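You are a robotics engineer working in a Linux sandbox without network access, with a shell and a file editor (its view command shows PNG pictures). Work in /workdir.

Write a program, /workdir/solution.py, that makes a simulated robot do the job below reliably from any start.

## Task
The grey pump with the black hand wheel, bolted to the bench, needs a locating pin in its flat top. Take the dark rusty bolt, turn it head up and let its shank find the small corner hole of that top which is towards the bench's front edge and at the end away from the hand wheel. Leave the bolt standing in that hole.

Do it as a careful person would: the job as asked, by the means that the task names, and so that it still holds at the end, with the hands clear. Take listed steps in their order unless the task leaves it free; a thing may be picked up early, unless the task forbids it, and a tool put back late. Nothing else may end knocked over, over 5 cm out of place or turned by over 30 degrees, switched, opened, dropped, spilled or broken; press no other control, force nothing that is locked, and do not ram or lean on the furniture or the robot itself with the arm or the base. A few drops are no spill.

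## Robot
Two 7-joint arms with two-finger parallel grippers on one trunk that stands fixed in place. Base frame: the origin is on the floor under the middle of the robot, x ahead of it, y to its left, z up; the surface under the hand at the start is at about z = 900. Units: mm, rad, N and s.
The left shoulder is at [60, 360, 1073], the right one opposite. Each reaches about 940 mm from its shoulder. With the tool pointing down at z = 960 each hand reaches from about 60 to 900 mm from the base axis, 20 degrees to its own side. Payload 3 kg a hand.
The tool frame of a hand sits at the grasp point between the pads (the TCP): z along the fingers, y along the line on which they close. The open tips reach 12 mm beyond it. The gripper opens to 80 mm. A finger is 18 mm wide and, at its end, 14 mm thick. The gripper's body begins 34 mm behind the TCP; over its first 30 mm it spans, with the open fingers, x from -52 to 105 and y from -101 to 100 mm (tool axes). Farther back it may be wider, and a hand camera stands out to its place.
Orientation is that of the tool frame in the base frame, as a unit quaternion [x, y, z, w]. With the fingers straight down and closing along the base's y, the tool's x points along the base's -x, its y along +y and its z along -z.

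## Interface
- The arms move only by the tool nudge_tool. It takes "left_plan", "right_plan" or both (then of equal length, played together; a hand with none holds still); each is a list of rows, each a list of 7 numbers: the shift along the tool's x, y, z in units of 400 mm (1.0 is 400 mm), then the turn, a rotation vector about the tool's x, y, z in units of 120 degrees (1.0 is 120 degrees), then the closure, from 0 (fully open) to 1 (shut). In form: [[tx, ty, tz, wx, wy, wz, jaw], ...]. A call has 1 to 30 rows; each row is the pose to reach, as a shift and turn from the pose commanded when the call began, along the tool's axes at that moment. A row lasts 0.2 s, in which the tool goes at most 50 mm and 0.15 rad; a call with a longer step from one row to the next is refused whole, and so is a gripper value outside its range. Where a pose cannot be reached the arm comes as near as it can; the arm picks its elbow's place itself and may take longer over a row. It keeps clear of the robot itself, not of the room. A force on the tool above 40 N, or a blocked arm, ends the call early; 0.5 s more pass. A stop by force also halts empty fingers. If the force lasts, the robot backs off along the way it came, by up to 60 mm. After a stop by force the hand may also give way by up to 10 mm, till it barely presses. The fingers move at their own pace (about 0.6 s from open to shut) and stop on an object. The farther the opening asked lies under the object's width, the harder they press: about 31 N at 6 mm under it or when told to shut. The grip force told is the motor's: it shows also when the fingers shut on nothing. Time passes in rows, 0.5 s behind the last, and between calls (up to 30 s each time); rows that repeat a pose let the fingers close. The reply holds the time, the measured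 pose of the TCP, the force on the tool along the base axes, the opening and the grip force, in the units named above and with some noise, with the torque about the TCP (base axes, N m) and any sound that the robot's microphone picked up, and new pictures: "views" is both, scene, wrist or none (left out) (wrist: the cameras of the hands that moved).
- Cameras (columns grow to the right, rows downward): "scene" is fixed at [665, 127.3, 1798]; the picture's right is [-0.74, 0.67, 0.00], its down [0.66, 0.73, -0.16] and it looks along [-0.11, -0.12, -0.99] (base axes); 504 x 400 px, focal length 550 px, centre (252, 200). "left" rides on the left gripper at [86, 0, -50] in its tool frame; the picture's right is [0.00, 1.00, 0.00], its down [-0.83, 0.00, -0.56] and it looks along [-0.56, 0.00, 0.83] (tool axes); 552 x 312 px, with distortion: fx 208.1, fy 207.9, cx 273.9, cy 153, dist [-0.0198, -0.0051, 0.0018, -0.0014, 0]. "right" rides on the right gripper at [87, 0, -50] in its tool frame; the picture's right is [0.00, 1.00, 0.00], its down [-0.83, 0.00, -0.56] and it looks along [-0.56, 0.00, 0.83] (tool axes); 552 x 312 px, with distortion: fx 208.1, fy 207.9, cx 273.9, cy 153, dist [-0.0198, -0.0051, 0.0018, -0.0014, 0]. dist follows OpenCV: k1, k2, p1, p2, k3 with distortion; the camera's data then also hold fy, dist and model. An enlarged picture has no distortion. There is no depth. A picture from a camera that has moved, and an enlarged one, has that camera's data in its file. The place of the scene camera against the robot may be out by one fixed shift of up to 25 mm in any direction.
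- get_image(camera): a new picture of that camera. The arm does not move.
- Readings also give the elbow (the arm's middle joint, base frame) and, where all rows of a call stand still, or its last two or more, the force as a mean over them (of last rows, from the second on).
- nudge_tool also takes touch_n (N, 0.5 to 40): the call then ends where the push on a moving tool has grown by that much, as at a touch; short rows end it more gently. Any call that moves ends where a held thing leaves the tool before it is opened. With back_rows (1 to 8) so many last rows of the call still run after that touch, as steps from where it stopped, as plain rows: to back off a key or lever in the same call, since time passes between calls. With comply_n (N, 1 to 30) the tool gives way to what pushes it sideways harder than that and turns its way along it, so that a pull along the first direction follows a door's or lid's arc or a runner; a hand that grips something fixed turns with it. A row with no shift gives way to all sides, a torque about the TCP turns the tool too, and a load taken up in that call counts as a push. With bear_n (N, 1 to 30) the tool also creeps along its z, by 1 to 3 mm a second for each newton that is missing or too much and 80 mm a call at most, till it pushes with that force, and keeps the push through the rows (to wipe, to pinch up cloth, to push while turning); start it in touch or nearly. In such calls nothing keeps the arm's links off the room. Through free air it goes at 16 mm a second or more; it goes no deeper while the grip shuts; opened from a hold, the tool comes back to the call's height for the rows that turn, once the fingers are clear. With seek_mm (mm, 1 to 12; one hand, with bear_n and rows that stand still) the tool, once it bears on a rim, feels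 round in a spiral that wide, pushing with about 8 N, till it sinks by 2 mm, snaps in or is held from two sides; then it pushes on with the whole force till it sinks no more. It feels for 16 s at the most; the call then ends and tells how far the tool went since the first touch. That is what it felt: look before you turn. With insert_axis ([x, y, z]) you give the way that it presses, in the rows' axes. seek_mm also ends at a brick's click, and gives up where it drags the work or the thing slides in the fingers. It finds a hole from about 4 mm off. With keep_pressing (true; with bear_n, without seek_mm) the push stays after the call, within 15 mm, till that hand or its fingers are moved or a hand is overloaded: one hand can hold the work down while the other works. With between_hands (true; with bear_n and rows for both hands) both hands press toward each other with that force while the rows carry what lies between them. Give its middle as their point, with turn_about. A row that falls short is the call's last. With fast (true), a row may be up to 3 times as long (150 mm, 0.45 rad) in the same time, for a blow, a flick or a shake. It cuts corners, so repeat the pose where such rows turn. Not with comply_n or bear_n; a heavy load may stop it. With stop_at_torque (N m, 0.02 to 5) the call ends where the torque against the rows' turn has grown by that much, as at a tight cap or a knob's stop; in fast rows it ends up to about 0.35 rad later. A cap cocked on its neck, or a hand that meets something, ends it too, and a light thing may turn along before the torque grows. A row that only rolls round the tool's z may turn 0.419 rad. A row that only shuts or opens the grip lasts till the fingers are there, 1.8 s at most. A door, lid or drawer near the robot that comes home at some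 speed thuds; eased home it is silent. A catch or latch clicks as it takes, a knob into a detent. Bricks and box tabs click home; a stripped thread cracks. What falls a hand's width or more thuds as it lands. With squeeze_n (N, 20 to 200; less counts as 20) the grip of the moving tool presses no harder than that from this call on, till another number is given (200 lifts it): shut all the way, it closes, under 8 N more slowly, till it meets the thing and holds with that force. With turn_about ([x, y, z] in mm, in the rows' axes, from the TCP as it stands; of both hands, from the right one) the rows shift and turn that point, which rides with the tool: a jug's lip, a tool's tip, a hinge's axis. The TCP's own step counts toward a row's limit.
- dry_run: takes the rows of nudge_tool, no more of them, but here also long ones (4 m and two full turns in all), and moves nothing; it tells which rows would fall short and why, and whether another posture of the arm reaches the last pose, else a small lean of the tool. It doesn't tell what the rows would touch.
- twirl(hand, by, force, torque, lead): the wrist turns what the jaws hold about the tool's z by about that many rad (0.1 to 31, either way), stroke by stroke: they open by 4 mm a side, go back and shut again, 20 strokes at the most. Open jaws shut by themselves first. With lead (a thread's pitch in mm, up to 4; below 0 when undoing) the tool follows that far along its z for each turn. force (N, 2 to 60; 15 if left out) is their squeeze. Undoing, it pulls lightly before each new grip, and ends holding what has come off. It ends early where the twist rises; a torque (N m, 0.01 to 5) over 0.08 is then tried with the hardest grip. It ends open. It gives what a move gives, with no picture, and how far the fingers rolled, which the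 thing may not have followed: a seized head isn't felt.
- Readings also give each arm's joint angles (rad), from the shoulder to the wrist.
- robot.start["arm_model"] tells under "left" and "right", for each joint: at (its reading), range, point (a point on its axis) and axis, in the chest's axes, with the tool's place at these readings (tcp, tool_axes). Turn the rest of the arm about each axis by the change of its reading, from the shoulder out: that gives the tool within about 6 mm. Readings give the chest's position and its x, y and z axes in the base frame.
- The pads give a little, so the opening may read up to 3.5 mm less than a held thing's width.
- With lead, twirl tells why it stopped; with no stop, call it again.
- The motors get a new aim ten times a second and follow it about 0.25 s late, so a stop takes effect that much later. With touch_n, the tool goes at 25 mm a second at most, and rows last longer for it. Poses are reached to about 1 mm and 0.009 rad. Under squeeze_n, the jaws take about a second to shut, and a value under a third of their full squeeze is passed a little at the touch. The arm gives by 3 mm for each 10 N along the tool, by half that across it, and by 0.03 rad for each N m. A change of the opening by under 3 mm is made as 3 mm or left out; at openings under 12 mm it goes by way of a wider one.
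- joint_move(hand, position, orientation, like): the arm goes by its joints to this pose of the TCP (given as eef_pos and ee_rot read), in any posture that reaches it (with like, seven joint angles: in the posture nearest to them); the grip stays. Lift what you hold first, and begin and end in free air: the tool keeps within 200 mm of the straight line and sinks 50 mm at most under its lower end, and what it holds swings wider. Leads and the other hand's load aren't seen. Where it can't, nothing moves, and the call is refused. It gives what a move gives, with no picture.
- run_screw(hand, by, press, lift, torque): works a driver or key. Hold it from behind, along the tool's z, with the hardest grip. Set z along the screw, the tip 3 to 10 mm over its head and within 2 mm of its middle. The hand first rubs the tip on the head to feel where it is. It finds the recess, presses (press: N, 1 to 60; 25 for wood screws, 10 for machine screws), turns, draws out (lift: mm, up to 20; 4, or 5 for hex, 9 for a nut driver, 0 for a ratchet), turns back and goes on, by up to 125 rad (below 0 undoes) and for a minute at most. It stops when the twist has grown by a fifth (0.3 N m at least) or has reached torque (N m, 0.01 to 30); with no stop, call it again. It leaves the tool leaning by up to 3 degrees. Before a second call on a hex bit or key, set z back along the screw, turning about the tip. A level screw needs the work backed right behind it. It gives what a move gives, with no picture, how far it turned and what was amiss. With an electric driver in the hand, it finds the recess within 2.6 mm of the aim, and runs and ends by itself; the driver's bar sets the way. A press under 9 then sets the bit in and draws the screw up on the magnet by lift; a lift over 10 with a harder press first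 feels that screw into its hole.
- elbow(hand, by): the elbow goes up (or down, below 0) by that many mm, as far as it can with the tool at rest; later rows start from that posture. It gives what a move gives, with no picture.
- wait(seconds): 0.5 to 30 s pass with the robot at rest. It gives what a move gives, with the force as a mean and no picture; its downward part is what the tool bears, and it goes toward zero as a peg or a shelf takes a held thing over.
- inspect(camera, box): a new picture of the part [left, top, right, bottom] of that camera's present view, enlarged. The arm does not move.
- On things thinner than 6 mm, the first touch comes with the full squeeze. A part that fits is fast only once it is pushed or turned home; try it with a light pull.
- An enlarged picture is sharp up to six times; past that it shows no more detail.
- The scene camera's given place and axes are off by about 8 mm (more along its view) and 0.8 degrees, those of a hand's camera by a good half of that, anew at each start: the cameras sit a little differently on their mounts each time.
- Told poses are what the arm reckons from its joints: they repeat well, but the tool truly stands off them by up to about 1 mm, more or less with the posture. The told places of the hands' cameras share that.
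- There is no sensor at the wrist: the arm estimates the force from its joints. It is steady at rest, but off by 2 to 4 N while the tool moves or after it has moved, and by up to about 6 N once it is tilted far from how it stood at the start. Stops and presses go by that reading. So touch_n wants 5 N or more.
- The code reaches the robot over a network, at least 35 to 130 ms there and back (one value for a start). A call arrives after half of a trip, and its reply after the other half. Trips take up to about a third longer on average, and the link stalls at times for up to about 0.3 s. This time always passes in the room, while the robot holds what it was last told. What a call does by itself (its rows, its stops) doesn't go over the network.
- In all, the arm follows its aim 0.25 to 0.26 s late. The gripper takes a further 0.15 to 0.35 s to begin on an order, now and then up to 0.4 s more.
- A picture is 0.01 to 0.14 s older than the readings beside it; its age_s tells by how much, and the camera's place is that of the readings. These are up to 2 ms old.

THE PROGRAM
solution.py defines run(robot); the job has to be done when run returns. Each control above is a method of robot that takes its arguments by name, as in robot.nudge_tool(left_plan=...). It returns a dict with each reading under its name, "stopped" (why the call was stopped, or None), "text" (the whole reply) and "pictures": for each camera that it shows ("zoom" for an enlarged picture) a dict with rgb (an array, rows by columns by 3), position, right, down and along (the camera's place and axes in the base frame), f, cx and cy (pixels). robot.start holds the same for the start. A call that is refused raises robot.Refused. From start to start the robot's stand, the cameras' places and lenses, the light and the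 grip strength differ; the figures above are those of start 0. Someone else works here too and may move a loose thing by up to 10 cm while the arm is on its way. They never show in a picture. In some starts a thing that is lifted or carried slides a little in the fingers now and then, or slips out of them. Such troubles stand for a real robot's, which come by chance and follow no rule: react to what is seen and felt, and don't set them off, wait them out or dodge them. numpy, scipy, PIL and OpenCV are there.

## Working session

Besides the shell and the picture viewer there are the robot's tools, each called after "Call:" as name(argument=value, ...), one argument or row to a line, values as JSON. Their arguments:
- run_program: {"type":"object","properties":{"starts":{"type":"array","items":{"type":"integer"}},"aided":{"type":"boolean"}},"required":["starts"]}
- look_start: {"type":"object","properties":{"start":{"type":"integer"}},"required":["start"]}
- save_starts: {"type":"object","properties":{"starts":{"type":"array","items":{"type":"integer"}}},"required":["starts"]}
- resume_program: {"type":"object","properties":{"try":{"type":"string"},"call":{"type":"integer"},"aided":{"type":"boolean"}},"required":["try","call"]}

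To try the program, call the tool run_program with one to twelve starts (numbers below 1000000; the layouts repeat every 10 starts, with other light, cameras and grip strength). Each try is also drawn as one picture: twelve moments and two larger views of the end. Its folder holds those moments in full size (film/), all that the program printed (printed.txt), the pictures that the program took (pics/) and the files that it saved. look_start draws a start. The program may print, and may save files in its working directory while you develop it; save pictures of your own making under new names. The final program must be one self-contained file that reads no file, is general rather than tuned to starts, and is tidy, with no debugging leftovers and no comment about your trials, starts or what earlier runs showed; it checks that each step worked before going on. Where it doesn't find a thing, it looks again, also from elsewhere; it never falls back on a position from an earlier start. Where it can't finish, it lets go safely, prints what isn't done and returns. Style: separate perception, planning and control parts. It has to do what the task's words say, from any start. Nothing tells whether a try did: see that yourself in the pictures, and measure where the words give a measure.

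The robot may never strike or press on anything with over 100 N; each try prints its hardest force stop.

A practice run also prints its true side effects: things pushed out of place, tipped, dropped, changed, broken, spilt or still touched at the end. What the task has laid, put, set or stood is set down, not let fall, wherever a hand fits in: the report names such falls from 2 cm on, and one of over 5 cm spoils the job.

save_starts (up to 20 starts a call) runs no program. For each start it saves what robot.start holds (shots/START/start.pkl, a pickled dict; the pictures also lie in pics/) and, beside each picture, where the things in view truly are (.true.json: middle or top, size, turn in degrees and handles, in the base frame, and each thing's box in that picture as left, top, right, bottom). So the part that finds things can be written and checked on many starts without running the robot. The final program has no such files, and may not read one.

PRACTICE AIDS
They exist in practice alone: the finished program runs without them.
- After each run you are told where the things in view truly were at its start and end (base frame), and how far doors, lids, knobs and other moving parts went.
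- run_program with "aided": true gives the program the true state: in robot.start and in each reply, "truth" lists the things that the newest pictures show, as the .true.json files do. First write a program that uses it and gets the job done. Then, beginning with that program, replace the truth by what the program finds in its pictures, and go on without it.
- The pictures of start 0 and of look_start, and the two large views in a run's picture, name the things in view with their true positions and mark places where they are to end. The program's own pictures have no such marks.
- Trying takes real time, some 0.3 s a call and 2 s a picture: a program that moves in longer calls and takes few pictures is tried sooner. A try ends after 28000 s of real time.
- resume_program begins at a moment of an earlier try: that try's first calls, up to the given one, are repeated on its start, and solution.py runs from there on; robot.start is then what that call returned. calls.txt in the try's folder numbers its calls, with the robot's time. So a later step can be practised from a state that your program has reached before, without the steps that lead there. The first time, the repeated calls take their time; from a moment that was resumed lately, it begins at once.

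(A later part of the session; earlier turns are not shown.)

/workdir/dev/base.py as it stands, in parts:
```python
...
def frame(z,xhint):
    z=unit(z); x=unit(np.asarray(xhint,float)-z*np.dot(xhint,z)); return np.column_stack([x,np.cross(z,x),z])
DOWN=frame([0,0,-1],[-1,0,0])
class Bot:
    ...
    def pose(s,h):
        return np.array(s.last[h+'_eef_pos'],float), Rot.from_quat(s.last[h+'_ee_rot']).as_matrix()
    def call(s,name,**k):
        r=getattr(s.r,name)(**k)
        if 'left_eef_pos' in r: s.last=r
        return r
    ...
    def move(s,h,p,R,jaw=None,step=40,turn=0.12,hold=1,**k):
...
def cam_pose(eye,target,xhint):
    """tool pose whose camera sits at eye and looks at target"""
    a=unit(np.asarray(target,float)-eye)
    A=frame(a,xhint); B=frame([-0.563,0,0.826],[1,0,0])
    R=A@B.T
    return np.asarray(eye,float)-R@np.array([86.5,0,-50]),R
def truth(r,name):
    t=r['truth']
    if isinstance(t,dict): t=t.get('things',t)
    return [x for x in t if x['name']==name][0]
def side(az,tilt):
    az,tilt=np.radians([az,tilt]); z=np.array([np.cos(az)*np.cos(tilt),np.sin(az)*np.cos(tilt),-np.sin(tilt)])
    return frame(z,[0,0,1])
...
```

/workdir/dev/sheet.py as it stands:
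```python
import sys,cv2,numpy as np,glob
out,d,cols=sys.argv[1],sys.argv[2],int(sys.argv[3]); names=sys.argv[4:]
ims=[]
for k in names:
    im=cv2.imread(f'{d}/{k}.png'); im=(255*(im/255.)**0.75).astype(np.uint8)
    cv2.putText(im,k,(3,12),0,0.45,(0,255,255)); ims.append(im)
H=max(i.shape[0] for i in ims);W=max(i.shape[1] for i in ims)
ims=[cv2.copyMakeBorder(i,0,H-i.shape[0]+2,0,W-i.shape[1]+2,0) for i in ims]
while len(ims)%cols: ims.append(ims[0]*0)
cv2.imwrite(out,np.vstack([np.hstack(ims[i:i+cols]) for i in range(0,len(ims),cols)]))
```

Call:
resume_program(
  try="003_start0",
  call=42,
  aided=true,
)

```text
start 0: the program ran to its end; ended at 48 s after 29 calls; force stops 0; side effects: none; picture: runs/004_start0/film.png
truly, at the start (base frame, mm): rusty bolt middle [716.0, -65.0, 904.0], turned -97.0 degrees; front right bolt hole top [718.0, 156.0, 970.0], turned -90.0 degrees; left pump plunger middle [740.0, 240.0, 987.0], slid to -0.0 (shut -4.0, open 4.0); worn oil seal middle [740.0, 240.0, 984.0], turned -90.0 degrees; middle pump plunger middle [740.0, 210.0, 991.0], slid to 3.5 (shut -4.0, open 4.0); worn oil seal middle [740.0, 210.0, 984.0], turned -40.0 degrees; worn oil seal middle [740.0, 180.0, 984.0], turned 10.0 degrees; right pump plunger middle [740.0, 180.0, 984.0], slid to -3.5 (shut -4.0, open 4.0); pump hand wheel middle [740.0, 296.0, 948.0], turned to 0.0 degrees (shut 0.0, open 360.0); valve plug middle [660.0, 420.0, 951.0], turned -90.0 degrees; valve plug middle [660.0, 450.0, 951.0], turned -90.0 degrees; valve plug middle [660.0, 480.0, 951.0], turned -90.0 degrees; brass pump head middle [660.0, 450.0, 924.0], turned -90.0 degrees; hex key middle [630.0, 85.0, 902.0], turned -10.0 degrees; scuffed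 brass spacer middle [651.0, -200.0, 904.0], turned -70.0 degrees; water seal middle [630.0, -231.0, 902.0], turned 10.0 degrees
truly, at the end (base frame, mm): rusty bolt middle [718.0, 156.0, 990.0], turned 169.0 degrees; front right bolt hole top [718.0, 156.0, 970.0], turned -90.0 degrees; worn oil seal middle [740.0, 180.0, 984.0], turned 10.0 degrees; right pump plunger middle [740.0, 180.0, 984.0], slid to -3.5 (shut -4.0, open 4.0); middle pump plunger middle [740.0, 210.0, 991.0], slid to 3.5 (shut -4.0, open 4.0); worn oil seal middle [740.0, 210.0, 984.0], turned -40.0 degrees; hex key middle [630.0, 85.0, 902.0], turned -10.0 degrees; left pump plunger middle [740.0, 240.0, 987.0], slid to -0.0 (shut -4.0, open 4.0); worn oil seal middle [740.0, 240.0, 984.0], turned -90.0 degrees; pump hand wheel middle [740.0, 296.0, 948.0], turned to 0.0 degrees (shut 0.0, open 360.0); large o-ring middle [636.0, -65.0, 901.0], turned 0.0 degrees; large o-ring middle [627.0, -63.0, 902.0], turned -70.0 degrees; back-up washer middle [671.0, -83.0, 901.0], turned -90.0 degrees; large o-ring middle [619.0, -86.0, 901.0], turned 20.0 degrees; used check valve middle [912.0, 238.0, 910.0], turned -72.0 degrees; used check valve middle [942.0, 200.0, 910.0], turned 0.0 degrees
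truly, parts that move: left pump plunger slides from -4 (shut) to 4 (open) mm: -0 at the start, -0 to -0 on the way, -0 at the end; middle pump plunger slides from -4 (shut) to 4 (open) mm: 3.5 at the start, 3.5 to 3.5 on the way, 3.5 at the end; right pump plunger slides from -4 (shut) to 4 (open) mm: -3.5 at the start, -3.5 to -3.5 on the way, -3.5 at the end; pump hand wheel turns from 0 (shut) to 360 (open) degrees: 0 at the start, 0 to 0 on the way, 0 at the end; torn carton flap turns from 0 (shut) to 120 (open) degrees: -0 at the start, -0 to -0 on the way, -0 at the end
right to [ 716.9  143.1 1007.7] err [0.83 0.16 0.25] [ 0.0032 -0.0018  0.0011] stop None F [2.0, 1.2, 0.1] w 4.5 q [0.056, 0.972, 0.651, 1.344, 1.583, 0.883, 0.764]
TRUTH [{'centre': [719.0, 153.0, 1004.0], 'tilt': 8, 'yaw': 166.0, 'foot_top_z': [983.0, 1025.0]}]
right to [716.9 143.1 990.7] err [ 0.33 -0.34 15.65] [ 0.0042 -0.0007  0.0002] stop stopped in row 6 (right hand): the force on the tool changed by as much as was asked; the commanded pose now lies on the row's line, as far along as the tool got F [2.2, 1.5, 1.7] w 4.5 q [0.054, 0.974, 0.651, 1.346, 1.583, 0.883, 0.761]
TRUTH [{'centre': [718.0, 153.0, 1002.0], 'tilt': 8, 'yaw': 166.0, 'foot_top_z': [982.0, 1023.0]}]
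t: 43.1
left_eef_pos: [542.6, 203.0, 1132.0]
left_ee_rot: [0.126, 0.971, -0.026, 0.202]
left_contact_force: [-0.1, 1.5, -0.8]
left_mean force: [-0.03, 1.93, -0.65]
left_wrist_torque: [-0.22, -0.21, 0.03]
left_grip_width: 80.1
left_finger_force: 0.1
left_joint angles: [-0.044, -0.377, 0.347, 2.421, 0.173, 0.67, -0.066]
left_elbow: [17.0, 330.0, 1395.0]
right_eef_pos: [717.0, 143.9, 999.0]
right_ee_rot: [0.5, 0.463, 0.54, -0.494]
right_contact_force: [0.8, 2.4, 2.7]
right_mean force: [1.01, 1.53, 6.71]
right_wrist_torque: [-0.07, -0.09, 0.18]
right_grip_width: 4.5
right_finger_force: 30.9
right_joint angles: [0.058, 0.99, 0.651, 1.339, 1.583, 0.888, 0.745]
right_elbow: [357.0, -292.9, 1192.0]
right joints allow a turn about the tool's z of: [1.222, -4.363]
the right tool went since the first touch: [-0.1, 1.2, -7.1]
chest position: [0.1, -0.1, 1073.0]
chest axes: [[1.0, 0.0, 0.0], [0.0, 1.0, 0.0], [0.0, 0.0, 1.0]]
stopped in row 5 (right hand): it sank and bears again, or is held from two sides; the commanded pose is now the measured one
TRUTH [{'centre': [718.0, 154.0, 995.0], 'tilt': 8, 'yaw': 166.0, 'foot_top_z': [974.0, 1016.0]}]
right to [717.  143.9 999. ] err [0.  0.  0.1] [0. 0. 0.] stop None F [1.0, 2.4, 2.0] w 15.7 q [0.056, 0.99, 0.651, 1.339, 1.583, 0.888, 0.745]
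TRUTH [{'centre': [718.0, 156.0, 990.0], 'tilt': 0, 'yaw': 169.0, 'foot_top_z': [970.0, 1010.0]}]
right to [713.7 104.1 996.1] err [ 0.2  -0.04 -0.75] [0. 0. 0.] stop None F [0.9, 1.7, -1.9] w 15.7 q [-0.031, 0.934, 0.654, 1.454, 1.59, 0.939, 0.712]
TRUTH [{'centre': [718.0, 156.0, 990.0], 'tilt': 0, 'yaw': 169.0, 'foot_top_z': [970.0, 1010.0]}]
```

```bash
cd /workdir; python3 dev/sheet.py dev/t1.png runs/004_start0 3 az bz cz arz brz crz dz ez erz
```

```text
(no output)
```

View /workdir/dev/t1.png

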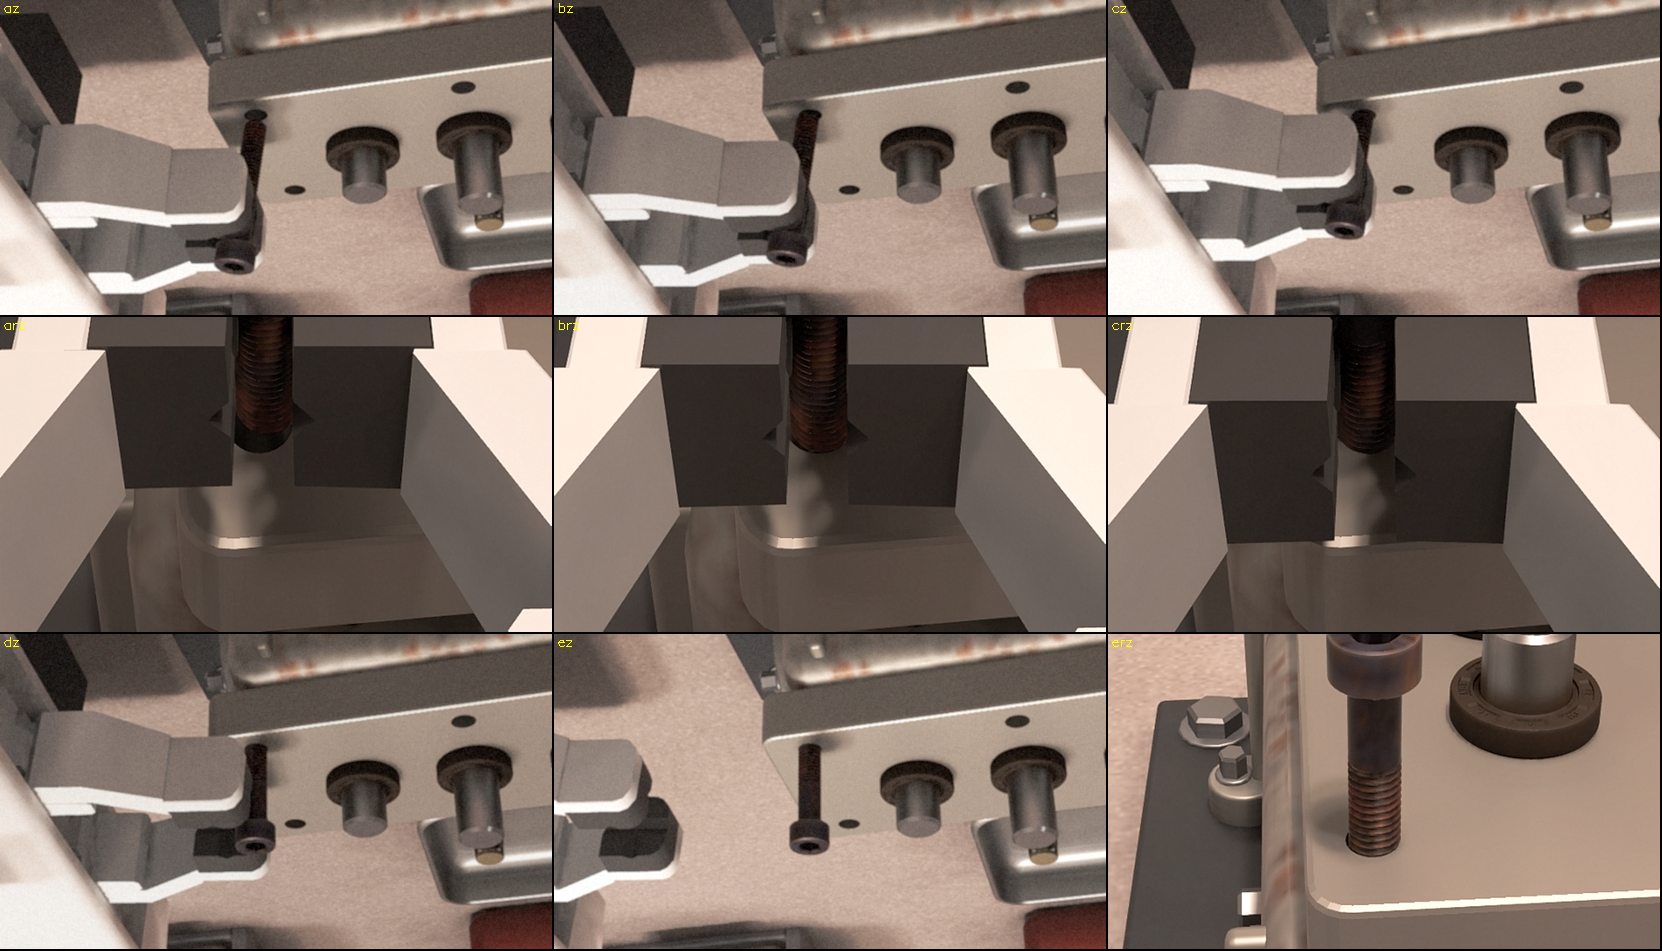

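```bash
cd /workdir; cat dev/base.py > solution.py; cat >> solution.py <<'EOF'
import time
def px(p,X):
    d=np.asarray(X)-p['position']; return p['cx']+p['f']*(d@p['right'])/(d@p['along']), p['cy']+p['f']*(d@p['down'])/(d@p['along'])
class B2(Bot):
    def snap(s,cam,name,box=None):
        r=s.r.get_image(camera=cam) if box is None else s.r.inspect(camera=cam,box=[int(b) for b in box])
        pic=r['pictures'][cam if box is None else 'zoom']
        s.truth=r.get('truth')
        s.log.append((name,pic,{k:v for k,v in s.last.items() if k not in('pictures',)},s.truth))
        cv2.imwrite(name+'.png',pic['rgb'][...,::-1])
        pickle.dump(s.log,open('log.pkl','wb'))
        return pic
    def zoom(s,cam,name,X,half=46):
        p,R=s.pose(cam); c=p+R@[86.5,0,-50]
        u,v=px(dict(position=c,right=R[:,1],down=R@[-.826,0,-.563],along=R@[-.563,0,.826],f=208,cx=274,cy=153),X)
        return s.snap(cam,name,[u-half,v-half*.565,u+half,v+half*.565])
    def bolt(s):
        t=[x for x in (s.truth or []) if x['name']=='rusty bolt']
        print('BOLT',[{k:x[k] for k in('centre','tilt','yaw')} for x in t], 't',s.last['t'])
        return t[0] if t else None
def run(robot):
    b=B2(robot)
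    hole=np.array(truth(robot.start,'front right bolt hole')['top'])+[0,0,12]
    p,R=cam_pose([470,-200,1150],[540,-200,900],[-1,0,0]); R=frame([-0.5,0,-0.866],[-1,0,0]); p=np.array([470,-200,1080.])
    b.move('right',p,R)
    b.snap('right','cal',[130,160,420,290])
    b.move('left',[620,200,1150],DOWN)
    b.snap('left','lsurvey'); b.zoom('left','lpump',hole+[22,54,0],70)
    b.move('left',[520,300,1200],DOWN)
    for att in range(3):
        b.move('right',[640,-90,1090],DOWN,jaw=0)
        b.snap('right','survey%d'%att); t=b.bolt()
        if t is None: return
        b.zoom('right','surveyz%d'%att,t['centre'])
        for k in range(3):
            bolt=np.array(t['centre']); a=np.radians(t['yaw']+90); d=np.array([np.cos(a),np.sin(a),0])
            R=frame([0,0,-1],-d); g=bolt-3.5*d; g[2]=912
            b.move('right',g+[0,0,35],R,jaw=0.8)
            b.snap('right','hover%d%d'%(att,k)); t=b.bolt()
            if t is None: return
            b.zoom('right','hoverz%d%d'%(att,k),t['centre'],60)
            if np.linalg.norm(t['centre']-bolt)<2: break
            b.move('right',g+[0,0,80],R)
        b.move('right',g+[0,0,4],R)
        b.move('right',g+[0,0,-4],R,step=1,touch_n=5,hold=0)
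        p,_=b.pose('right')
        b.zoom('right','down%d'%att,bolt,60); b.bolt()
        r=b.move('right',p+[0,0,.4],R,jaw=1,hold=4)
        r=b.move('right',p+[0,0,50],R); b.zoom('right','lift%d'%att,bolt+[0,0,50],60); b.bolt()
        if r['right_grip_width']<2: continue
        S=side(85,4)
        r=b.move('right',[p[0],p[1],1030],S); b.snap('right','turned%d'%att); b.bolt()
        if r['right_grip_width']<2: continue
        up=hole+[0,0,16]-S@np.array([-23.5,0,10.5])
        r=b.move('right',up,S)
        if r['right_grip_width']<2: b.snap('right','lost%d'%att); b.bolt(); b.move('right',[p[0],p[1],1060],S); continue
        break
    az,el=np.radians([168,27]); v=np.array([np.cos(az)*np.cos(el),np.sin(az)*np.cos(el),np.sin(el)])
    p,Q=cam_pose(hole+v*260,hole+[0,0,-40],[0,0,-1])
    b.move('left',p,Q)
    b.move('right',up,S)
    b.zoom('left','wide',hole+[22,45,5],75); b.bolt()
    b.zoom('left','l16',hole+[0,0,25]); b.zoom('right','r16',hole+[0,0,15],70)
    b.move('right',up-[0,0,11],S); b.move('right',up-[0,0,11],S)
    b.zoom('left','l5',hole+[0,0,18]); b.bolt()
    b.move('right',up-[0,0,30],S,step=1,touch_n=6,hold=0)
    b.zoom('left','lin',hole+[0,0,12]); b.bolt()
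    p,R=b.pose('right')
    if p[2]>up[2]-22:
        r=b.call('nudge_tool',right_plan=[[0,0,0,0,0,0,1]]*5,bear_n=8,seek_mm=4,insert_axis=[float(x) for x in R.T@[0,0,-1]])
        print('SEEK',r['stopped'],r['right_eef_pos'],[l for l in r['text'].split('\n') if 'went' in l])
    p,R=b.pose('right')
    b.move('right',p,R,jaw=0.8,hold=3)
    b.move('right',p-R[:,2]*40+[0,0,10],R)
    b.zoom('left','lend',hole+[0,0,12]); b.bolt(); b.zoom('right','rend',hole+[0,0,15],70)
EOF
```

```text
(no output)
```

Call:
run_program(
  starts=[1,2,3,4,5,6,7,8,9,10,11,12],
  aided=true,
)

```text
start 1: the program ran to its end; ended at 41 s after 36 calls; force stops 0; side effects: none; picture: runs/005_start1/film.png
truly, at the start (base frame, mm): rusty bolt middle [766.0, -115.0, 904.0], turned -97.0 degrees; front right bolt hole top [768.0, 106.0, 970.0], turned -90.0 degrees; scuffed brass spacer middle [702.0, -249.0, 904.0], turned -70.0 degrees; water seal middle [680.0, -281.0, 902.0], turned 10.0 degrees; oil seal middle [720.0, -223.0, 902.0], turned -90.0 degrees; large o-ring middle [669.0, -136.0, 901.0], turned 20.0 degrees; water seal middle [699.0, -292.0, 902.0], turned -50.0 degrees; oil seal middle [735.0, -242.0, 902.0], turned -60.0 degrees; oil seal middle [743.0, -218.0, 902.0], turned -82.0 degrees; clean brass spacer middle [728.0, -277.0, 904.0], turned -12.0 degrees; large o-ring middle [677.0, -113.0, 902.0], turned -70.0 degrees; large o-ring middle [686.0, -115.0, 901.0], turned 0.0 degrees; water seal middle [725.0, -303.0, 902.0], turned -90.0 degrees; torn carton flap middle [764.0, -176.0, 907.0], turned to -0.0 degrees (shut 0.0, open 120.0); back-up washer middle [721.0, -133.0, 901.0], turned -90.0 degrees; back-up washer middle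 [729.0, -134.0, 902.0], turned -73.0 degrees
truly, at the end (base frame, mm): rusty bolt middle [768.0, 106.0, 990.0], turned 164.0 degrees; front right bolt hole top [768.0, 106.0, 970.0], turned -90.0 degrees; worn oil seal middle [790.0, 130.0, 984.0], turned 10.0 degrees; right pump plunger middle [790.0, 130.0, 984.0], slid to -3.5 (shut -4.0, open 4.0); middle pump plunger middle [790.0, 160.0, 991.0], slid to 3.5 (shut -4.0, open 4.0); worn oil seal middle [790.0, 160.0, 984.0], turned -40.0 degrees; hex key middle [680.0, 35.0, 902.0], turned -10.0 degrees; left pump plunger middle [790.0, 190.0, 987.0], slid to -0.0 (shut -4.0, open 4.0); worn oil seal middle [790.0, 190.0, 984.0], turned -90.0 degrees; small o-ring middle [736.0, -75.0, 902.0], turned 0.0 degrees; pump hand wheel middle [790.0, 246.0, 948.0], turned to 0.0 degrees (shut 0.0, open 360.0); large o-ring middle [686.0, -115.0, 901.0], turned 0.0 degrees; large o-ring middle [677.0, -113.0, 902.0], turned -70.0 degrees; back-up washer middle [735.0, -132.0, 902.0], turned -56.0 degrees; back-up washer middle [729.0, -134.0, 902.0], turned -73.0 degrees; back-up washer middle [721.0, -133.0, 901.0], turned -90.0 degrees
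truly, parts that move: torn carton flap turns from 0 (shut) to 120 (open) degrees: -0 at the start, -0 to -0 on the way, -0 at the end; left pump plunger slides from -4 (shut) to 4 (open) mm: -0 at the start, -0 to -0 on the way, -0 at the end; middle pump plunger slides from -4 (shut) to 4 (open) mm: 3.5 at the start, 3.5 to 3.5 on the way, 3.5 at the end; right pump plunger slides from -4 (shut) to 4 (open) mm: -3.5 at the start, -3.5 to -3.5 on the way, -3.5 at the end; pump hand wheel turns from 0 (shut) to 360 (open) degrees: 0 at the start, 0 to 0 on the way, 0 at the end
 0.789, 0.098, 1.302, -0.079, 1.056, 0.504]
right to [ 762.4 -114.3  962. ] err [-0.1 -0.3  0.3] [ 0.      0.     -0.0021] stop None F [2.0, -0.5, 0.0] w 4.7 q [0.265, 0.733, 0.103, 1.267, -0.075, 1.145, 0.492]
BOLT [{'centre': [766.0, -115.0, 953.0], 'tilt': 87, 'yaw': -97.0}] t 16.7
right to [ 762.4 -114.3 1030. ] err [-0.2  0.  -0.3] [-0.0019  0.0029 -0.0039] stop None F [-4.0, 0.3, -4.0] w 4.7 q [-0.312, 0.749, 0.532, 1.555, 1.346, 1.169, 0.927]
BOLT [{'centre': [763.0, -103.0, 1024.0], 'tilt': 1, 'yaw': 165.0}] t 21.1
right to [ 767.2   97.2 1022.2] err [-0.83  0.3   0.02] [0.0033 0.0015 0.0049] stop None F [-3.9, 2.8, -3.5] w 4.7 q [0.051, 0.969, 0.585, 1.227, 1.37, 0.874, 1.007]
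left to [ 638.   133.6 1085.1] err [0.07 0.47 0.02] [-0.005   0.0043 -0.0027] stop None F [-0.6, 0.4, 1.1] w 80.0 q [0.178, 0.047, 0.206, 2.094, -0.127, 0.641, 0.265]
right to [ 767.2   97.2 1022.2] err [0.17 0.   0.12] [ 0.004  -0.0071 -0.0045] stop None F [-4.7, 1.1, -5.1] w 4.7 q [0.056, 0.967, 0.578, 1.22, 1.36, 0.873, 1.011]
BOLT [{'centre': [768.0, 108.0, 1016.0], 'tilt': 1, 'yaw': 165.0}] t 26.3
right to [ 767.2   97.2 1011.2] err [0.07 0.   0.12] [-0.0056  0.0005  0.0062] stop None F [-4.4, 3.6, -3.3] w 4.7 q [0.052, 0.986, 0.585, 1.223, 1.375, 0.867, 0.99]
right to [ 767.2   97.2 1011.2] err [ 0.17 -0.1  -0.08] [ 0.004   0.0009 -0.0042] stop None F [-2.7, 3.4, -4.1] w 4.7 q [0.054, 0.99, 0.581, 1.216, 1.367, 0.876, 0.988]
BOLT [{'centre': [768.0, 108.0, 1005.0], 'tilt': 1, 'yaw': 165.0}] t 29.0
right to [767.2  97.2 992.2] err [-0.53 -0.2  15.72] [ 0.003  -0.0001 -0.0052] stop stopped in row 8 (right hand): the force on the tool changed by as much as was asked; the commanded pose now lies on the row's line, as far along as the tool got F [-3.5, 2.4, -3.4] w 4.7 q [0.052, 0.993, 0.583, 1.218, 1.368, 0.876, 0.981]
BOLT [{'centre': [768.0, 108.0, 1002.0], 'tilt': 1, 'yaw': 165.0}] t 31.3
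SEEK stopped in row 5 (right hand): it sank and bears again, or is held from two sides; the commanded pose is now the measured one [766.6, 94.5, 995.7] ['the right tool went since the first touch: [-0.3, -2.8, -12.2]']
right to [766.6  94.5 995.7] err [0. 0. 0.] [0. 0. 0.] stop None F [-4.5, 2.6, -1.9] w 15.8 q [0.038, 1.012, 0.597, 1.229, 1.391, 0.876, 0.929]
right to [ 762.8   54.7 1007.7] err [ 0.41 -0.33 -1.02] [0. 0. 0.] stop None F [-3.7, 2.5, -3.5] w 15.8 q [-0.051, 0.932, 0.602, 1.346, 1.403, 0.92, 0.906]
BOLT [{'centre': [768.0, 106.0, 990.0], 'tilt': 0, 'yaw': 164.0}] t 40.5

start 2: the program ran to its end; ended at 37 s after 36 calls; force stops 0; side effects: none; picture: runs/005_start2/film.png
truly, at the start (base frame, mm): rusty bolt middle [716.0, -115.0, 904.0], turned -97.0 degrees; front right bolt hole top [718.0, 106.0, 970.0], turned -90.0 degrees; scuffed brass spacer middle [651.0, -250.0, 904.0], turned -70.0 degrees; water seal middle [630.0, -281.0, 902.0], turned 10.0 degrees; water seal middle [649.0, -292.0, 902.0], turned -50.0 degrees; oil seal middle [670.0, -223.0, 902.0], turned -90.0 degrees; clean brass spacer middle [678.0, -277.0, 904.0], turned -12.0 degrees; oil seal middle [685.0, -242.0, 902.0], turned -60.0 degrees; water seal middle [675.0, -303.0, 902.0], turned -90.0 degrees; oil seal middle [693.0, -218.0, 902.0], turned -82.0 degrees; large o-ring middle [619.0, -136.0, 901.0], turned 20.0 degrees; clean brass spacer middle [703.0, -287.0, 904.0], turned -11.0 degrees; torn carton flap middle [714.0, -176.0, 907.0], turned to -0.0 degrees (shut 0.0, open 120.0); large o-ring middle [627.0, -113.0, 902.0], turned -70.0 degrees; back-up washer middle [671.0, -133.0, 901.0], turned -90.0 degrees; large o-ring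 middle [636.0, -115.0, 901.0], turned 0.0 degrees
truly, at the end (base frame, mm): rusty bolt middle [718.0, 106.0, 990.0], turned 166.0 degrees; front right bolt hole top [718.0, 106.0, 970.0], turned -90.0 degrees; worn oil seal middle [740.0, 130.0, 984.0], turned 10.0 degrees; right pump plunger middle [740.0, 130.0, 984.0], slid to -3.5 (shut -4.0, open 4.0); middle pump plunger middle [740.0, 160.0, 991.0], slid to 3.5 (shut -4.0, open 4.0); worn oil seal middle [740.0, 160.0, 984.0], turned -40.0 degrees; hex key middle [630.0, 35.0, 902.0], turned -10.0 degrees; left pump plunger middle [740.0, 190.0, 987.0], slid to -0.0 (shut -4.0, open 4.0); worn oil seal middle [740.0, 190.0, 984.0], turned -90.0 degrees; small o-ring middle [700.0, -76.0, 901.0], turned -30.0 degrees; small o-ring middle [686.0, -75.0, 902.0], turned 0.0 degrees; small o-ring middle [685.0, -84.0, 901.0], turned -90.0 degrees; pump hand wheel middle [740.0, 246.0, 948.0], turned to 0.0 degrees (shut 0.0, open 360.0); large o-ring middle [636.0, -115.0, 901.0], turned 0.0 degrees; large o-ring middle [627.0, -113.0, 902.0], turned -70.0 degrees; back-up washer middle [685.0, -132.0, 902.0], turned -56.0 degrees
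truly, parts that move: torn carton flap turns from 0 (shut) to 120 (open) degrees: -0 at the start, -0 to -0 on the way, -0 at the end; left pump plunger slides from -4 (shut) to 4 (open) mm: -0 at the start, -0 to -0 on the way, -0 at the end; middle pump plunger slides from -4 (shut) to 4 (open) mm: 3.5 at the start, 3.5 to 3.5 on the way, 3.5 at the end; right pump plunger slides from -4 (shut) to 4 (open) mm: -3.5 at the start, -3.5 to -3.5 on the way, -3.5 at the end; pump hand wheel turns from 0 (shut) to 360 (open) degrees: 0 at the start, 0 to 0 on the way, 0 at the end
.585, -0.087, 0.935, 0.538]
right to [ 712.5 -114.3  962.3] err [-0.3  0.1  0.1] [-0.0022 -0.0039 -0.0041] stop None F [-0.7, 0.2, -0.8] w 4.8 q [0.258, 0.56, 0.124, 1.559, -0.077, 1.023, 0.524]
BOLT [{'centre': [716.0, -114.0, 955.0], 'tilt': 87, 'yaw': -97.0}] t 15.3
right to [ 712.5 -114.3 1030. ] err [ 0.7 -1.   0.8] [ 0.0013 -0.0004  0.0029] stop None F [-2.8, 1.3, 0.6] w 4.8 q [-0.295, 0.588, 0.464, 1.77, 1.456, 1.218, 0.841]
BOLT [{'centre': [714.0, -107.0, 1026.0], 'tilt': 1, 'yaw': 166.0}] t 19.6
right to [ 717.2   97.2 1022.2] err [ 0.07  0.4  -0.28] [-0.0039  0.0009 -0.0039] stop None F [-3.5, 0.9, 1.0] w 4.8 q [0.038, 0.805, 0.553, 1.478, 1.552, 0.878, 0.853]
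left to [ 588.   133.6 1085.1] err [-0.93 -0.13 -0.38] [-0.0025  0.0018  0.0011] stop None F [1.2, 0.4, 0.0] w 80.0 q [0.215, -0.091, 0.201, 2.258, -0.101, 0.611, 0.281]
right to [ 717.2   97.2 1022.2] err [ 0.27 -0.3  -0.18] [-0.0039  0.0009 -0.0039] stop None F [-3.0, 0.9, 1.0] w 4.8 q [0.037, 0.803, 0.553, 1.478, 1.55, 0.88, 0.853]
BOLT [{'centre': [718.0, 105.0, 1018.0], 'tilt': 0, 'yaw': 166.0}] t 24.8
right to [ 717.2   97.2 1011.2] err [-0.33  0.1   0.62] [ 0.0063 -0.0014  0.0037] stop None F [-2.4, 0.1, 1.4] w 4.8 q [0.04, 0.822, 0.548, 1.471, 1.541, 0.888, 0.855]
right to [ 717.2   97.2 1011.2] err [-0.23  0.2  -0.38] [-0.0036 -0.0015  0.006 ] stop None F [-2.6, 0.9, 1.5] w 4.8 q [0.038, 0.82, 0.552, 1.477, 1.552, 0.88, 0.846]
BOLT [{'centre': [718.0, 105.0, 1006.0], 'tilt': 1, 'yaw': 166.0}] t 27.1
right to [717.2  97.2 992.2] err [ 0.27  0.1  14.32] [-0.0037  0.0027  0.0022] stop stopped in row 9 (right hand): the force on the tool changed by as much as was asked; the commanded pose now lies on the row's line, as far along as the tool got F [-2.8, 0.3, 2.7] w 4.8 q [0.038, 0.831, 0.552, 1.471, 1.552, 0.881, 0.838]
BOLT [{'centre': [718.0, 105.0, 1002.0], 'tilt': 0, 'yaw': 166.0}] t 29.6
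SEEK stopped in row 5 (right hand): it sank and bears again, or is held from two sides; the commanded pose is now the measured one [717.4, 98.3, 994.5] ['the right tool went since the first touch: [-0.1, 1.0, -12.0]']
right to [717.4  98.3 994.5] err [0. 0. 0.] [ 0.0021 -0.0001  0.0019] stop None F [-1.6, 1.5, 2.3] w 15.8 q [0.04, 0.857, 0.552, 1.464, 1.557, 0.887, 0.81]
right to [ 713.8   58.5 1006.9] err [ 0.44  0.16 -0.13] [0. 0. 0.] stop None F [-3.4, 0.4, 2.0] w 15.8 q [-0.038, 0.777, 0.553, 1.566, 1.557, 0.939, 0.805]
BOLT [{'centre': [718.0, 106.0, 990.0], 'tilt': 0, 'yaw': 166.0}] t 36.6

start 3: the program ran to its end; ended at 38 s after 35 calls; force stops 0; side effects: none; picture: runs/005_start3/film.png
truly, at the start (base frame, mm): rusty bolt middle [716.0, -65.0, 904.0], turned -97.0 degrees; front right bolt hole top [718.0, 156.0, 970.0], turned -90.0 degrees; left pump plunger middle [740.0, 240.0, 987.0], slid to -0.0 (shut -4.0, open 4.0); worn oil seal middle [740.0, 240.0, 984.0], turned -90.0 degrees; middle pump plunger middle [740.0, 210.0, 991.0], slid to 3.5 (shut -4.0, open 4.0); worn oil seal middle [740.0, 210.0, 984.0], turned -40.0 degrees; valve plug middle [660.0, 420.0, 951.0], turned -90.0 degrees; worn oil seal middle [740.0, 180.0, 984.0], turned 10.0 degrees; right pump plunger middle [740.0, 180.0, 984.0], slid to -3.5 (shut -4.0, open 4.0); valve plug middle [660.0, 450.0, 951.0], turned -90.0 degrees; pump hand wheel middle [740.0, 296.0, 948.0], turned to 0.0 degrees (shut 0.0, open 360.0); valve plug middle [660.0, 480.0, 951.0], turned -90.0 degrees; large o-ring middle [619.0, -86.0, 901.0], turned 20.0 degrees; brass pump head middle [660.0, 450.0, 924.0], turned -90.0 degrees; large o-ring middle [627.0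, -63.0, 902.0], turned -70.0 degrees; large o-ring middle [636.0, -65.0, 901.0], turned 0.0 degrees
truly, at the end (base frame, mm): rusty bolt middle [718.0, 156.0, 990.0], turned 172.0 degrees; front right bolt hole top [718.0, 156.0, 970.0], turned -90.0 degrees; worn oil seal middle [740.0, 180.0, 984.0], turned 10.0 degrees; right pump plunger middle [740.0, 180.0, 984.0], slid to -3.5 (shut -4.0, open 4.0); middle pump plunger middle [740.0, 210.0, 991.0], slid to 3.5 (shut -4.0, open 4.0); worn oil seal middle [740.0, 210.0, 984.0], turned -40.0 degrees; hex key middle [630.0, 85.0, 902.0], turned -10.0 degrees; left pump plunger middle [740.0, 240.0, 987.0], slid to -0.0 (shut -4.0, open 4.0); worn oil seal middle [740.0, 240.0, 984.0], turned -90.0 degrees; small o-ring middle [700.0, -26.0, 901.0], turned -30.0 degrees; small o-ring middle [686.0, -25.0, 902.0], turned 0.0 degrees; small o-ring middle [685.0, -34.0, 901.0], turned -90.0 degrees; pump hand wheel middle [740.0, 296.0, 948.0], turned to 0.0 degrees (shut 0.0, open 360.0); large o-ring middle [636.0, -65.0, 901.0], turned 0.0 degrees; large o-ring middle [627.0, -63.0, 902.0], turned -70.0 degrees; back-up washer middle [685.0, -82.0, 902.0], turned -56.0 degrees
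truly, parts that move: left pump plunger slides from -4 (shut) to 4 (open) mm: -0 at the start, -0 to -0 on the way, -0 at the end; middle pump plunger slides from -4 (shut) to 4 (open) mm: 3.5 at the start, 3.5 to 3.5 on the way, 3.5 at the end; right pump plunger slides from -4 (shut) to 4 (open) mm: -3.5 at the start, -3.5 to -3.5 on the way, -3.5 at the end; pump hand wheel turns from 0 (shut) to 360 (open) degrees: 0 at the start, 0 to 0 on the way, 0 at the end; torn carton flap turns from 0 (shut) to 120 (open) degrees: -0 at the start, -0 to -0 on the way, -0 at the end
.049, 1.478, -0.035, 0.977, 0.571]
BOLT [{'centre': [716.0, -65.0, 904.0], 'tilt': 87, 'yaw': -97.0}] t 14.2
right to [712.2 -63.9 912.6] err [ 0.4 -0.4 -0.3] [ 0.0037 -0.0042 -0.0061] stop None F [1.4, 0.5, 0.0] w 4.8 q [0.389, 0.684, 0.047, 1.48, -0.042, 0.976, 0.567]
right to [712.2 -63.9 962.2] err [-0.4 -0.2  0.2] [-0.006   0.0004  0.0039] stop None F [1.2, 0.6, 0.7] w 4.8 q [0.386, 0.621, 0.052, 1.452, -0.03, 1.066, 0.569]
BOLT [{'centre': [715.0, -65.0, 954.0], 'tilt': 86, 'yaw': -98.0}] t 17.4
right to [ 712.2  -63.9 1030. ] err [0.4 0.1 0.1] [ 0.0012 -0.0002 -0.0011] stop None F [2.4, 1.8, -0.3] w 4.7 q [-0.183, 0.604, 0.442, 1.738, 1.518, 1.159, 0.833]
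BOLT [{'centre': [713.0, -55.0, 1024.0], 'tilt': 1, 'yaw': 165.0}] t 21.9
right to [ 717.2  147.2 1022.2] err [-0.63  0.4  -1.18] [ 0.0023 -0.0033  0.0017] stop None F [2.8, 0.6, -1.2] w 4.7 q [0.162, 0.867, 0.511, 1.353, 1.562, 0.831, 0.897]
left to [ 588.   183.6 1085.1] err [-0.63 -0.93  0.12] [-0.0048  0.002  -0.0005] stop None F [-1.2, -0.7, 1.4] w 80.0 q [0.134, -0.143, 0.194, 2.318, -0.038, 0.595, 0.15]
right to [ 717.2  147.2 1022.2] err [ 0.07  0.4  -0.08] [-0.0008 -0.0023  0.0009] stop None F [2.9, 1.3, -0.6] w 4.7 q [0.164, 0.869, 0.511, 1.347, 1.56, 0.831, 0.901]
BOLT [{'centre': [718.0, 156.0, 1016.0], 'tilt': 1, 'yaw': 165.0}] t 27.1
right to [ 717.2  147.2 1011.2] err [0.17 0.3  0.62] [ 0.0023 -0.0033  0.0017] stop None F [2.5, 1.9, -0.3] w 4.7 q [0.164, 0.885, 0.511, 1.344, 1.562, 0.833, 0.885]
right to [ 717.2  147.2 1011.2] err [ 0.77 -0.5   0.52] [ 0.002   0.001  -0.0061] stop None F [2.6, 1.7, -0.3] w 4.7 q [0.161, 0.888, 0.513, 1.344, 1.566, 0.836, 0.874]
BOLT [{'centre': [719.0, 155.0, 1005.0], 'tilt': 1, 'yaw': 165.0}] t 29.8
right to [717.2 147.2 992.2] err [0.37 0.   4.02] [-0.0067  0.0056  0.0034] stop stopped in row 20 (right hand): the force on the tool changed by as much as was asked; the commanded pose now lies on the row's line, as far along as the tool got F [3.5, 1.2, 1.4] w 4.7 q [0.161, 0.913, 0.517, 1.342, 1.58, 0.833, 0.85]
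BOLT [{'centre': [718.0, 156.0, 990.0], 'tilt': 1, 'yaw': 165.0}] t 34.6
right to [717.6 147.2 996.2] err [-0.1  0.   0. ] [0. 0. 0.] stop None F [3.4, 1.3, 0.5] w 15.7 q [0.161, 0.913, 0.517, 1.342, 1.58, 0.833, 0.85]
right to [ 713.9  107.5 1008.8] err [-1.05 -0.26 -0.37] [0. 0. 0.] stop None F [3.1, 1.9, -0.6] w 15.7 q [0.073, 0.82, 0.524, 1.473, 1.593, 0.881, 0.827]
BOLT [{'centre': [718.0, 156.0, 990.0], 'tilt': 0, 'yaw': 172.0}] t 37.8

start 4: the program ran to its end; ended at 37 s after 36 calls; force stops 0; side effects: none; picture: runs/005_start4/film.png
truly, at the start (base frame, mm): rusty bolt middle [766.0, -115.0, 904.0], turned -97.0 degrees; front right bolt hole top [768.0, 106.0, 970.0], turned -90.0 degrees; left pump plunger middle [790.0, 190.0, 987.0], slid to -0.0 (shut -4.0, open 4.0); worn oil seal middle [790.0, 190.0, 984.0], turned -90.0 degrees; middle pump plunger middle [790.0, 160.0, 991.0], slid to 3.5 (shut -4.0, open 4.0); worn oil seal middle [790.0, 160.0, 984.0], turned -40.0 degrees; valve plug middle [710.0, 370.0, 951.0], turned -90.0 degrees; worn oil seal middle [790.0, 130.0, 984.0], turned 10.0 degrees; right pump plunger middle [790.0, 130.0, 984.0], slid to -3.5 (shut -4.0, open 4.0); pump hand wheel middle [790.0, 246.0, 948.0], turned to 0.0 degrees (shut 0.0, open 360.0); valve plug middle [710.0, 400.0, 951.0], turned -90.0 degrees; scuffed brass spacer middle [701.0, -250.0, 904.0], turned -70.0 degrees; water seal middle [680.0, -281.0, 902.0], turned 10.0 degrees; water seal middle [699.0, -292.0, 902.0], turned -50.0 degrees; oil seal middle [720.0, -223.0, 902.0], turned -90.0 degrees; valve plug middle [710.0, 430.0, 951.0], turned -90.0 degrees
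truly, at the end (base frame, mm): rusty bolt middle [768.0, 106.0, 990.0], turned 165.0 degrees; front right bolt hole top [768.0, 106.0, 970.0], turned -90.0 degrees; worn oil seal middle [790.0, 130.0, 984.0], turned 10.0 degrees; right pump plunger middle [790.0, 130.0, 984.0], slid to -3.5 (shut -4.0, open 4.0); middle pump plunger middle [790.0, 160.0, 991.0], slid to 3.5 (shut -4.0, open 4.0); worn oil seal middle [790.0, 160.0, 984.0], turned -40.0 degrees; hex key middle [680.0, 35.0, 902.0], turned -10.0 degrees; left pump plunger middle [790.0, 190.0, 987.0], slid to -0.0 (shut -4.0, open 4.0); worn oil seal middle [790.0, 190.0, 984.0], turned -90.0 degrees; small o-ring middle [750.0, -76.0, 901.0], turned -30.0 degrees; small o-ring middle [736.0, -76.0, 902.0], turned 0.0 degrees; pump hand wheel middle [790.0, 246.0, 948.0], turned to 0.0 degrees (shut 0.0, open 360.0); large o-ring middle [686.0, -115.0, 901.0], turned 0.0 degrees; back-up washer middle [735.0, -132.0, 902.0], turned -56.0 degrees; large o-ring middle [677.0, -113.0, 902.0], turned -70.0 degrees; back-up washer middle [729.0, -134.0, 902.0], turned -73.0 degrees
truly, parts that move: left pump plunger slides from -4 (shut) to 4 (open) mm: -0 at the start, -0 to -0 on the way, -0 at the end; middle pump plunger slides from -4 (shut) to 4 (open) mm: 3.5 at the start, 3.5 to 3.5 on the way, 3.5 at the end; right pump plunger slides from -4 (shut) to 4 (open) mm: -3.5 at the start, -3.5 to -3.5 on the way, -3.5 at the end; pump hand wheel turns from 0 (shut) to 360 (open) degrees: 0 at the start, 0 to 0 on the way, 0 at the end; torn carton flap turns from 0 (shut) to 120 (open) degrees: -0 at the start, -0 to -0 on the way, -0 at the end
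ght to [ 762.7 -114.4  962.4] err [-0.2 -0.1  0.6] [-0.002   0.0001 -0.0021] stop None F [0.8, -1.2, -1.0] w 4.9 q [0.255, 0.735, 0.119, 1.264, -0.084, 1.148, 0.497]
BOLT [{'centre': [766.0, -116.0, 955.0], 'tilt': 87, 'yaw': -97.0}] t 15.3
right to [ 762.7 -114.4 1030. ] err [ 0.6 -0.5 -0.2] [-0.0068 -0.0043  0.001 ] stop None F [-0.8, 1.5, -3.0] w 4.9 q [-0.321, 0.75, 0.545, 1.555, 1.335, 1.157, 0.935]
BOLT [{'centre': [764.0, -108.0, 1026.0], 'tilt': 1, 'yaw': 165.0}] t 19.5
right to [ 767.2   97.2 1022.2] err [-1.03  0.5   0.22] [-0.0028 -0.0043  0.0009] stop None F [0.0, 1.7, -2.2] w 4.7 q [0.044, 0.967, 0.597, 1.232, 1.361, 0.86, 1.004]
left to [ 638.   133.6 1085.1] err [-0.03 -0.33 -0.18] [ 0.0012 -0.0005  0.0004] stop None F [-0.3, 0.6, 1.9] w 80.1 q [0.188, 0.047, 0.195, 2.096, -0.117, 0.635, 0.253]
right to [ 767.2   97.2 1022.2] err [-0.23  0.4   0.22] [ 0.008   0.0049 -0.0041] stop None F [-0.5, 1.4, -3.2] w 4.7 q [0.045, 0.977, 0.597, 1.218, 1.354, 0.876, 1.004]
BOLT [{'centre': [768.0, 105.0, 1017.0], 'tilt': 1, 'yaw': 166.0}] t 24.7
right to [ 767.2   97.2 1011.2] err [ 0.47 -0.1  -0.28] [-0.0019 -0.0033 -0.0001] stop None F [-0.6, 1.5, -2.8] w 4.7 q [0.049, 0.991, 0.593, 1.218, 1.358, 0.866, 0.993]
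right to [ 767.2   97.2 1011.2] err [-0.83 -0.3   0.52] [ 0.0002 -0.0033 -0.0002] stop None F [-0.2, 1.3, -3.2] w 4.7 q [0.045, 0.984, 0.595, 1.227, 1.361, 0.864, 0.991]
BOLT [{'centre': [768.0, 104.0, 1006.0], 'tilt': 3, 'yaw': 165.0}] t 26.8
right to [767.2  97.2 992.2] err [-0.13  0.2  16.12] [-0.0007  0.0036  0.0031] stop stopped in row 8 (right hand): the force on the tool changed by as much as was asked; the commanded pose now lies on the row's line, as far along as the tool got F [-0.8, 2.4, -2.0] w 4.7 q [0.045, 0.997, 0.599, 1.22, 1.363, 0.867, 0.984]
BOLT [{'centre': [768.0, 104.0, 1002.0], 'tilt': 3, 'yaw': 165.0}] t 29.0
SEEK stopped in row 5 (right hand): it sank and bears again, or is held from two sides; the commanded pose is now the measured one [767.3, 99.5, 996.2] ['the right tool went since the first touch: [0.2, 2.3, -12.0]']
right to [767.3  99.5 996.2] err [0.1 0.  0.1] [-0.001   0.0011 -0.0009] stop None F [-1.7, 1.0, -2.4] w 15.9 q [0.045, 1.028, 0.604, 1.204, 1.372, 0.874, 0.962]
right to [ 763.8   59.7 1008.2] err [ 0.17 -0.1  -1.17] [-0.001   0.0011 -0.0009] stop None F [-1.0, 0.5, -3.3] w 15.9 q [-0.045, 0.946, 0.613, 1.326, 1.386, 0.915, 0.935]
BOLT [{'centre': [768.0, 106.0, 990.0], 'tilt': 0, 'yaw': 165.0}] t 36.6

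start 5: the program ran to its end; ended at 40 s after 36 calls; force stops 0; side effects: none; picture: runs/005_start5/film.png
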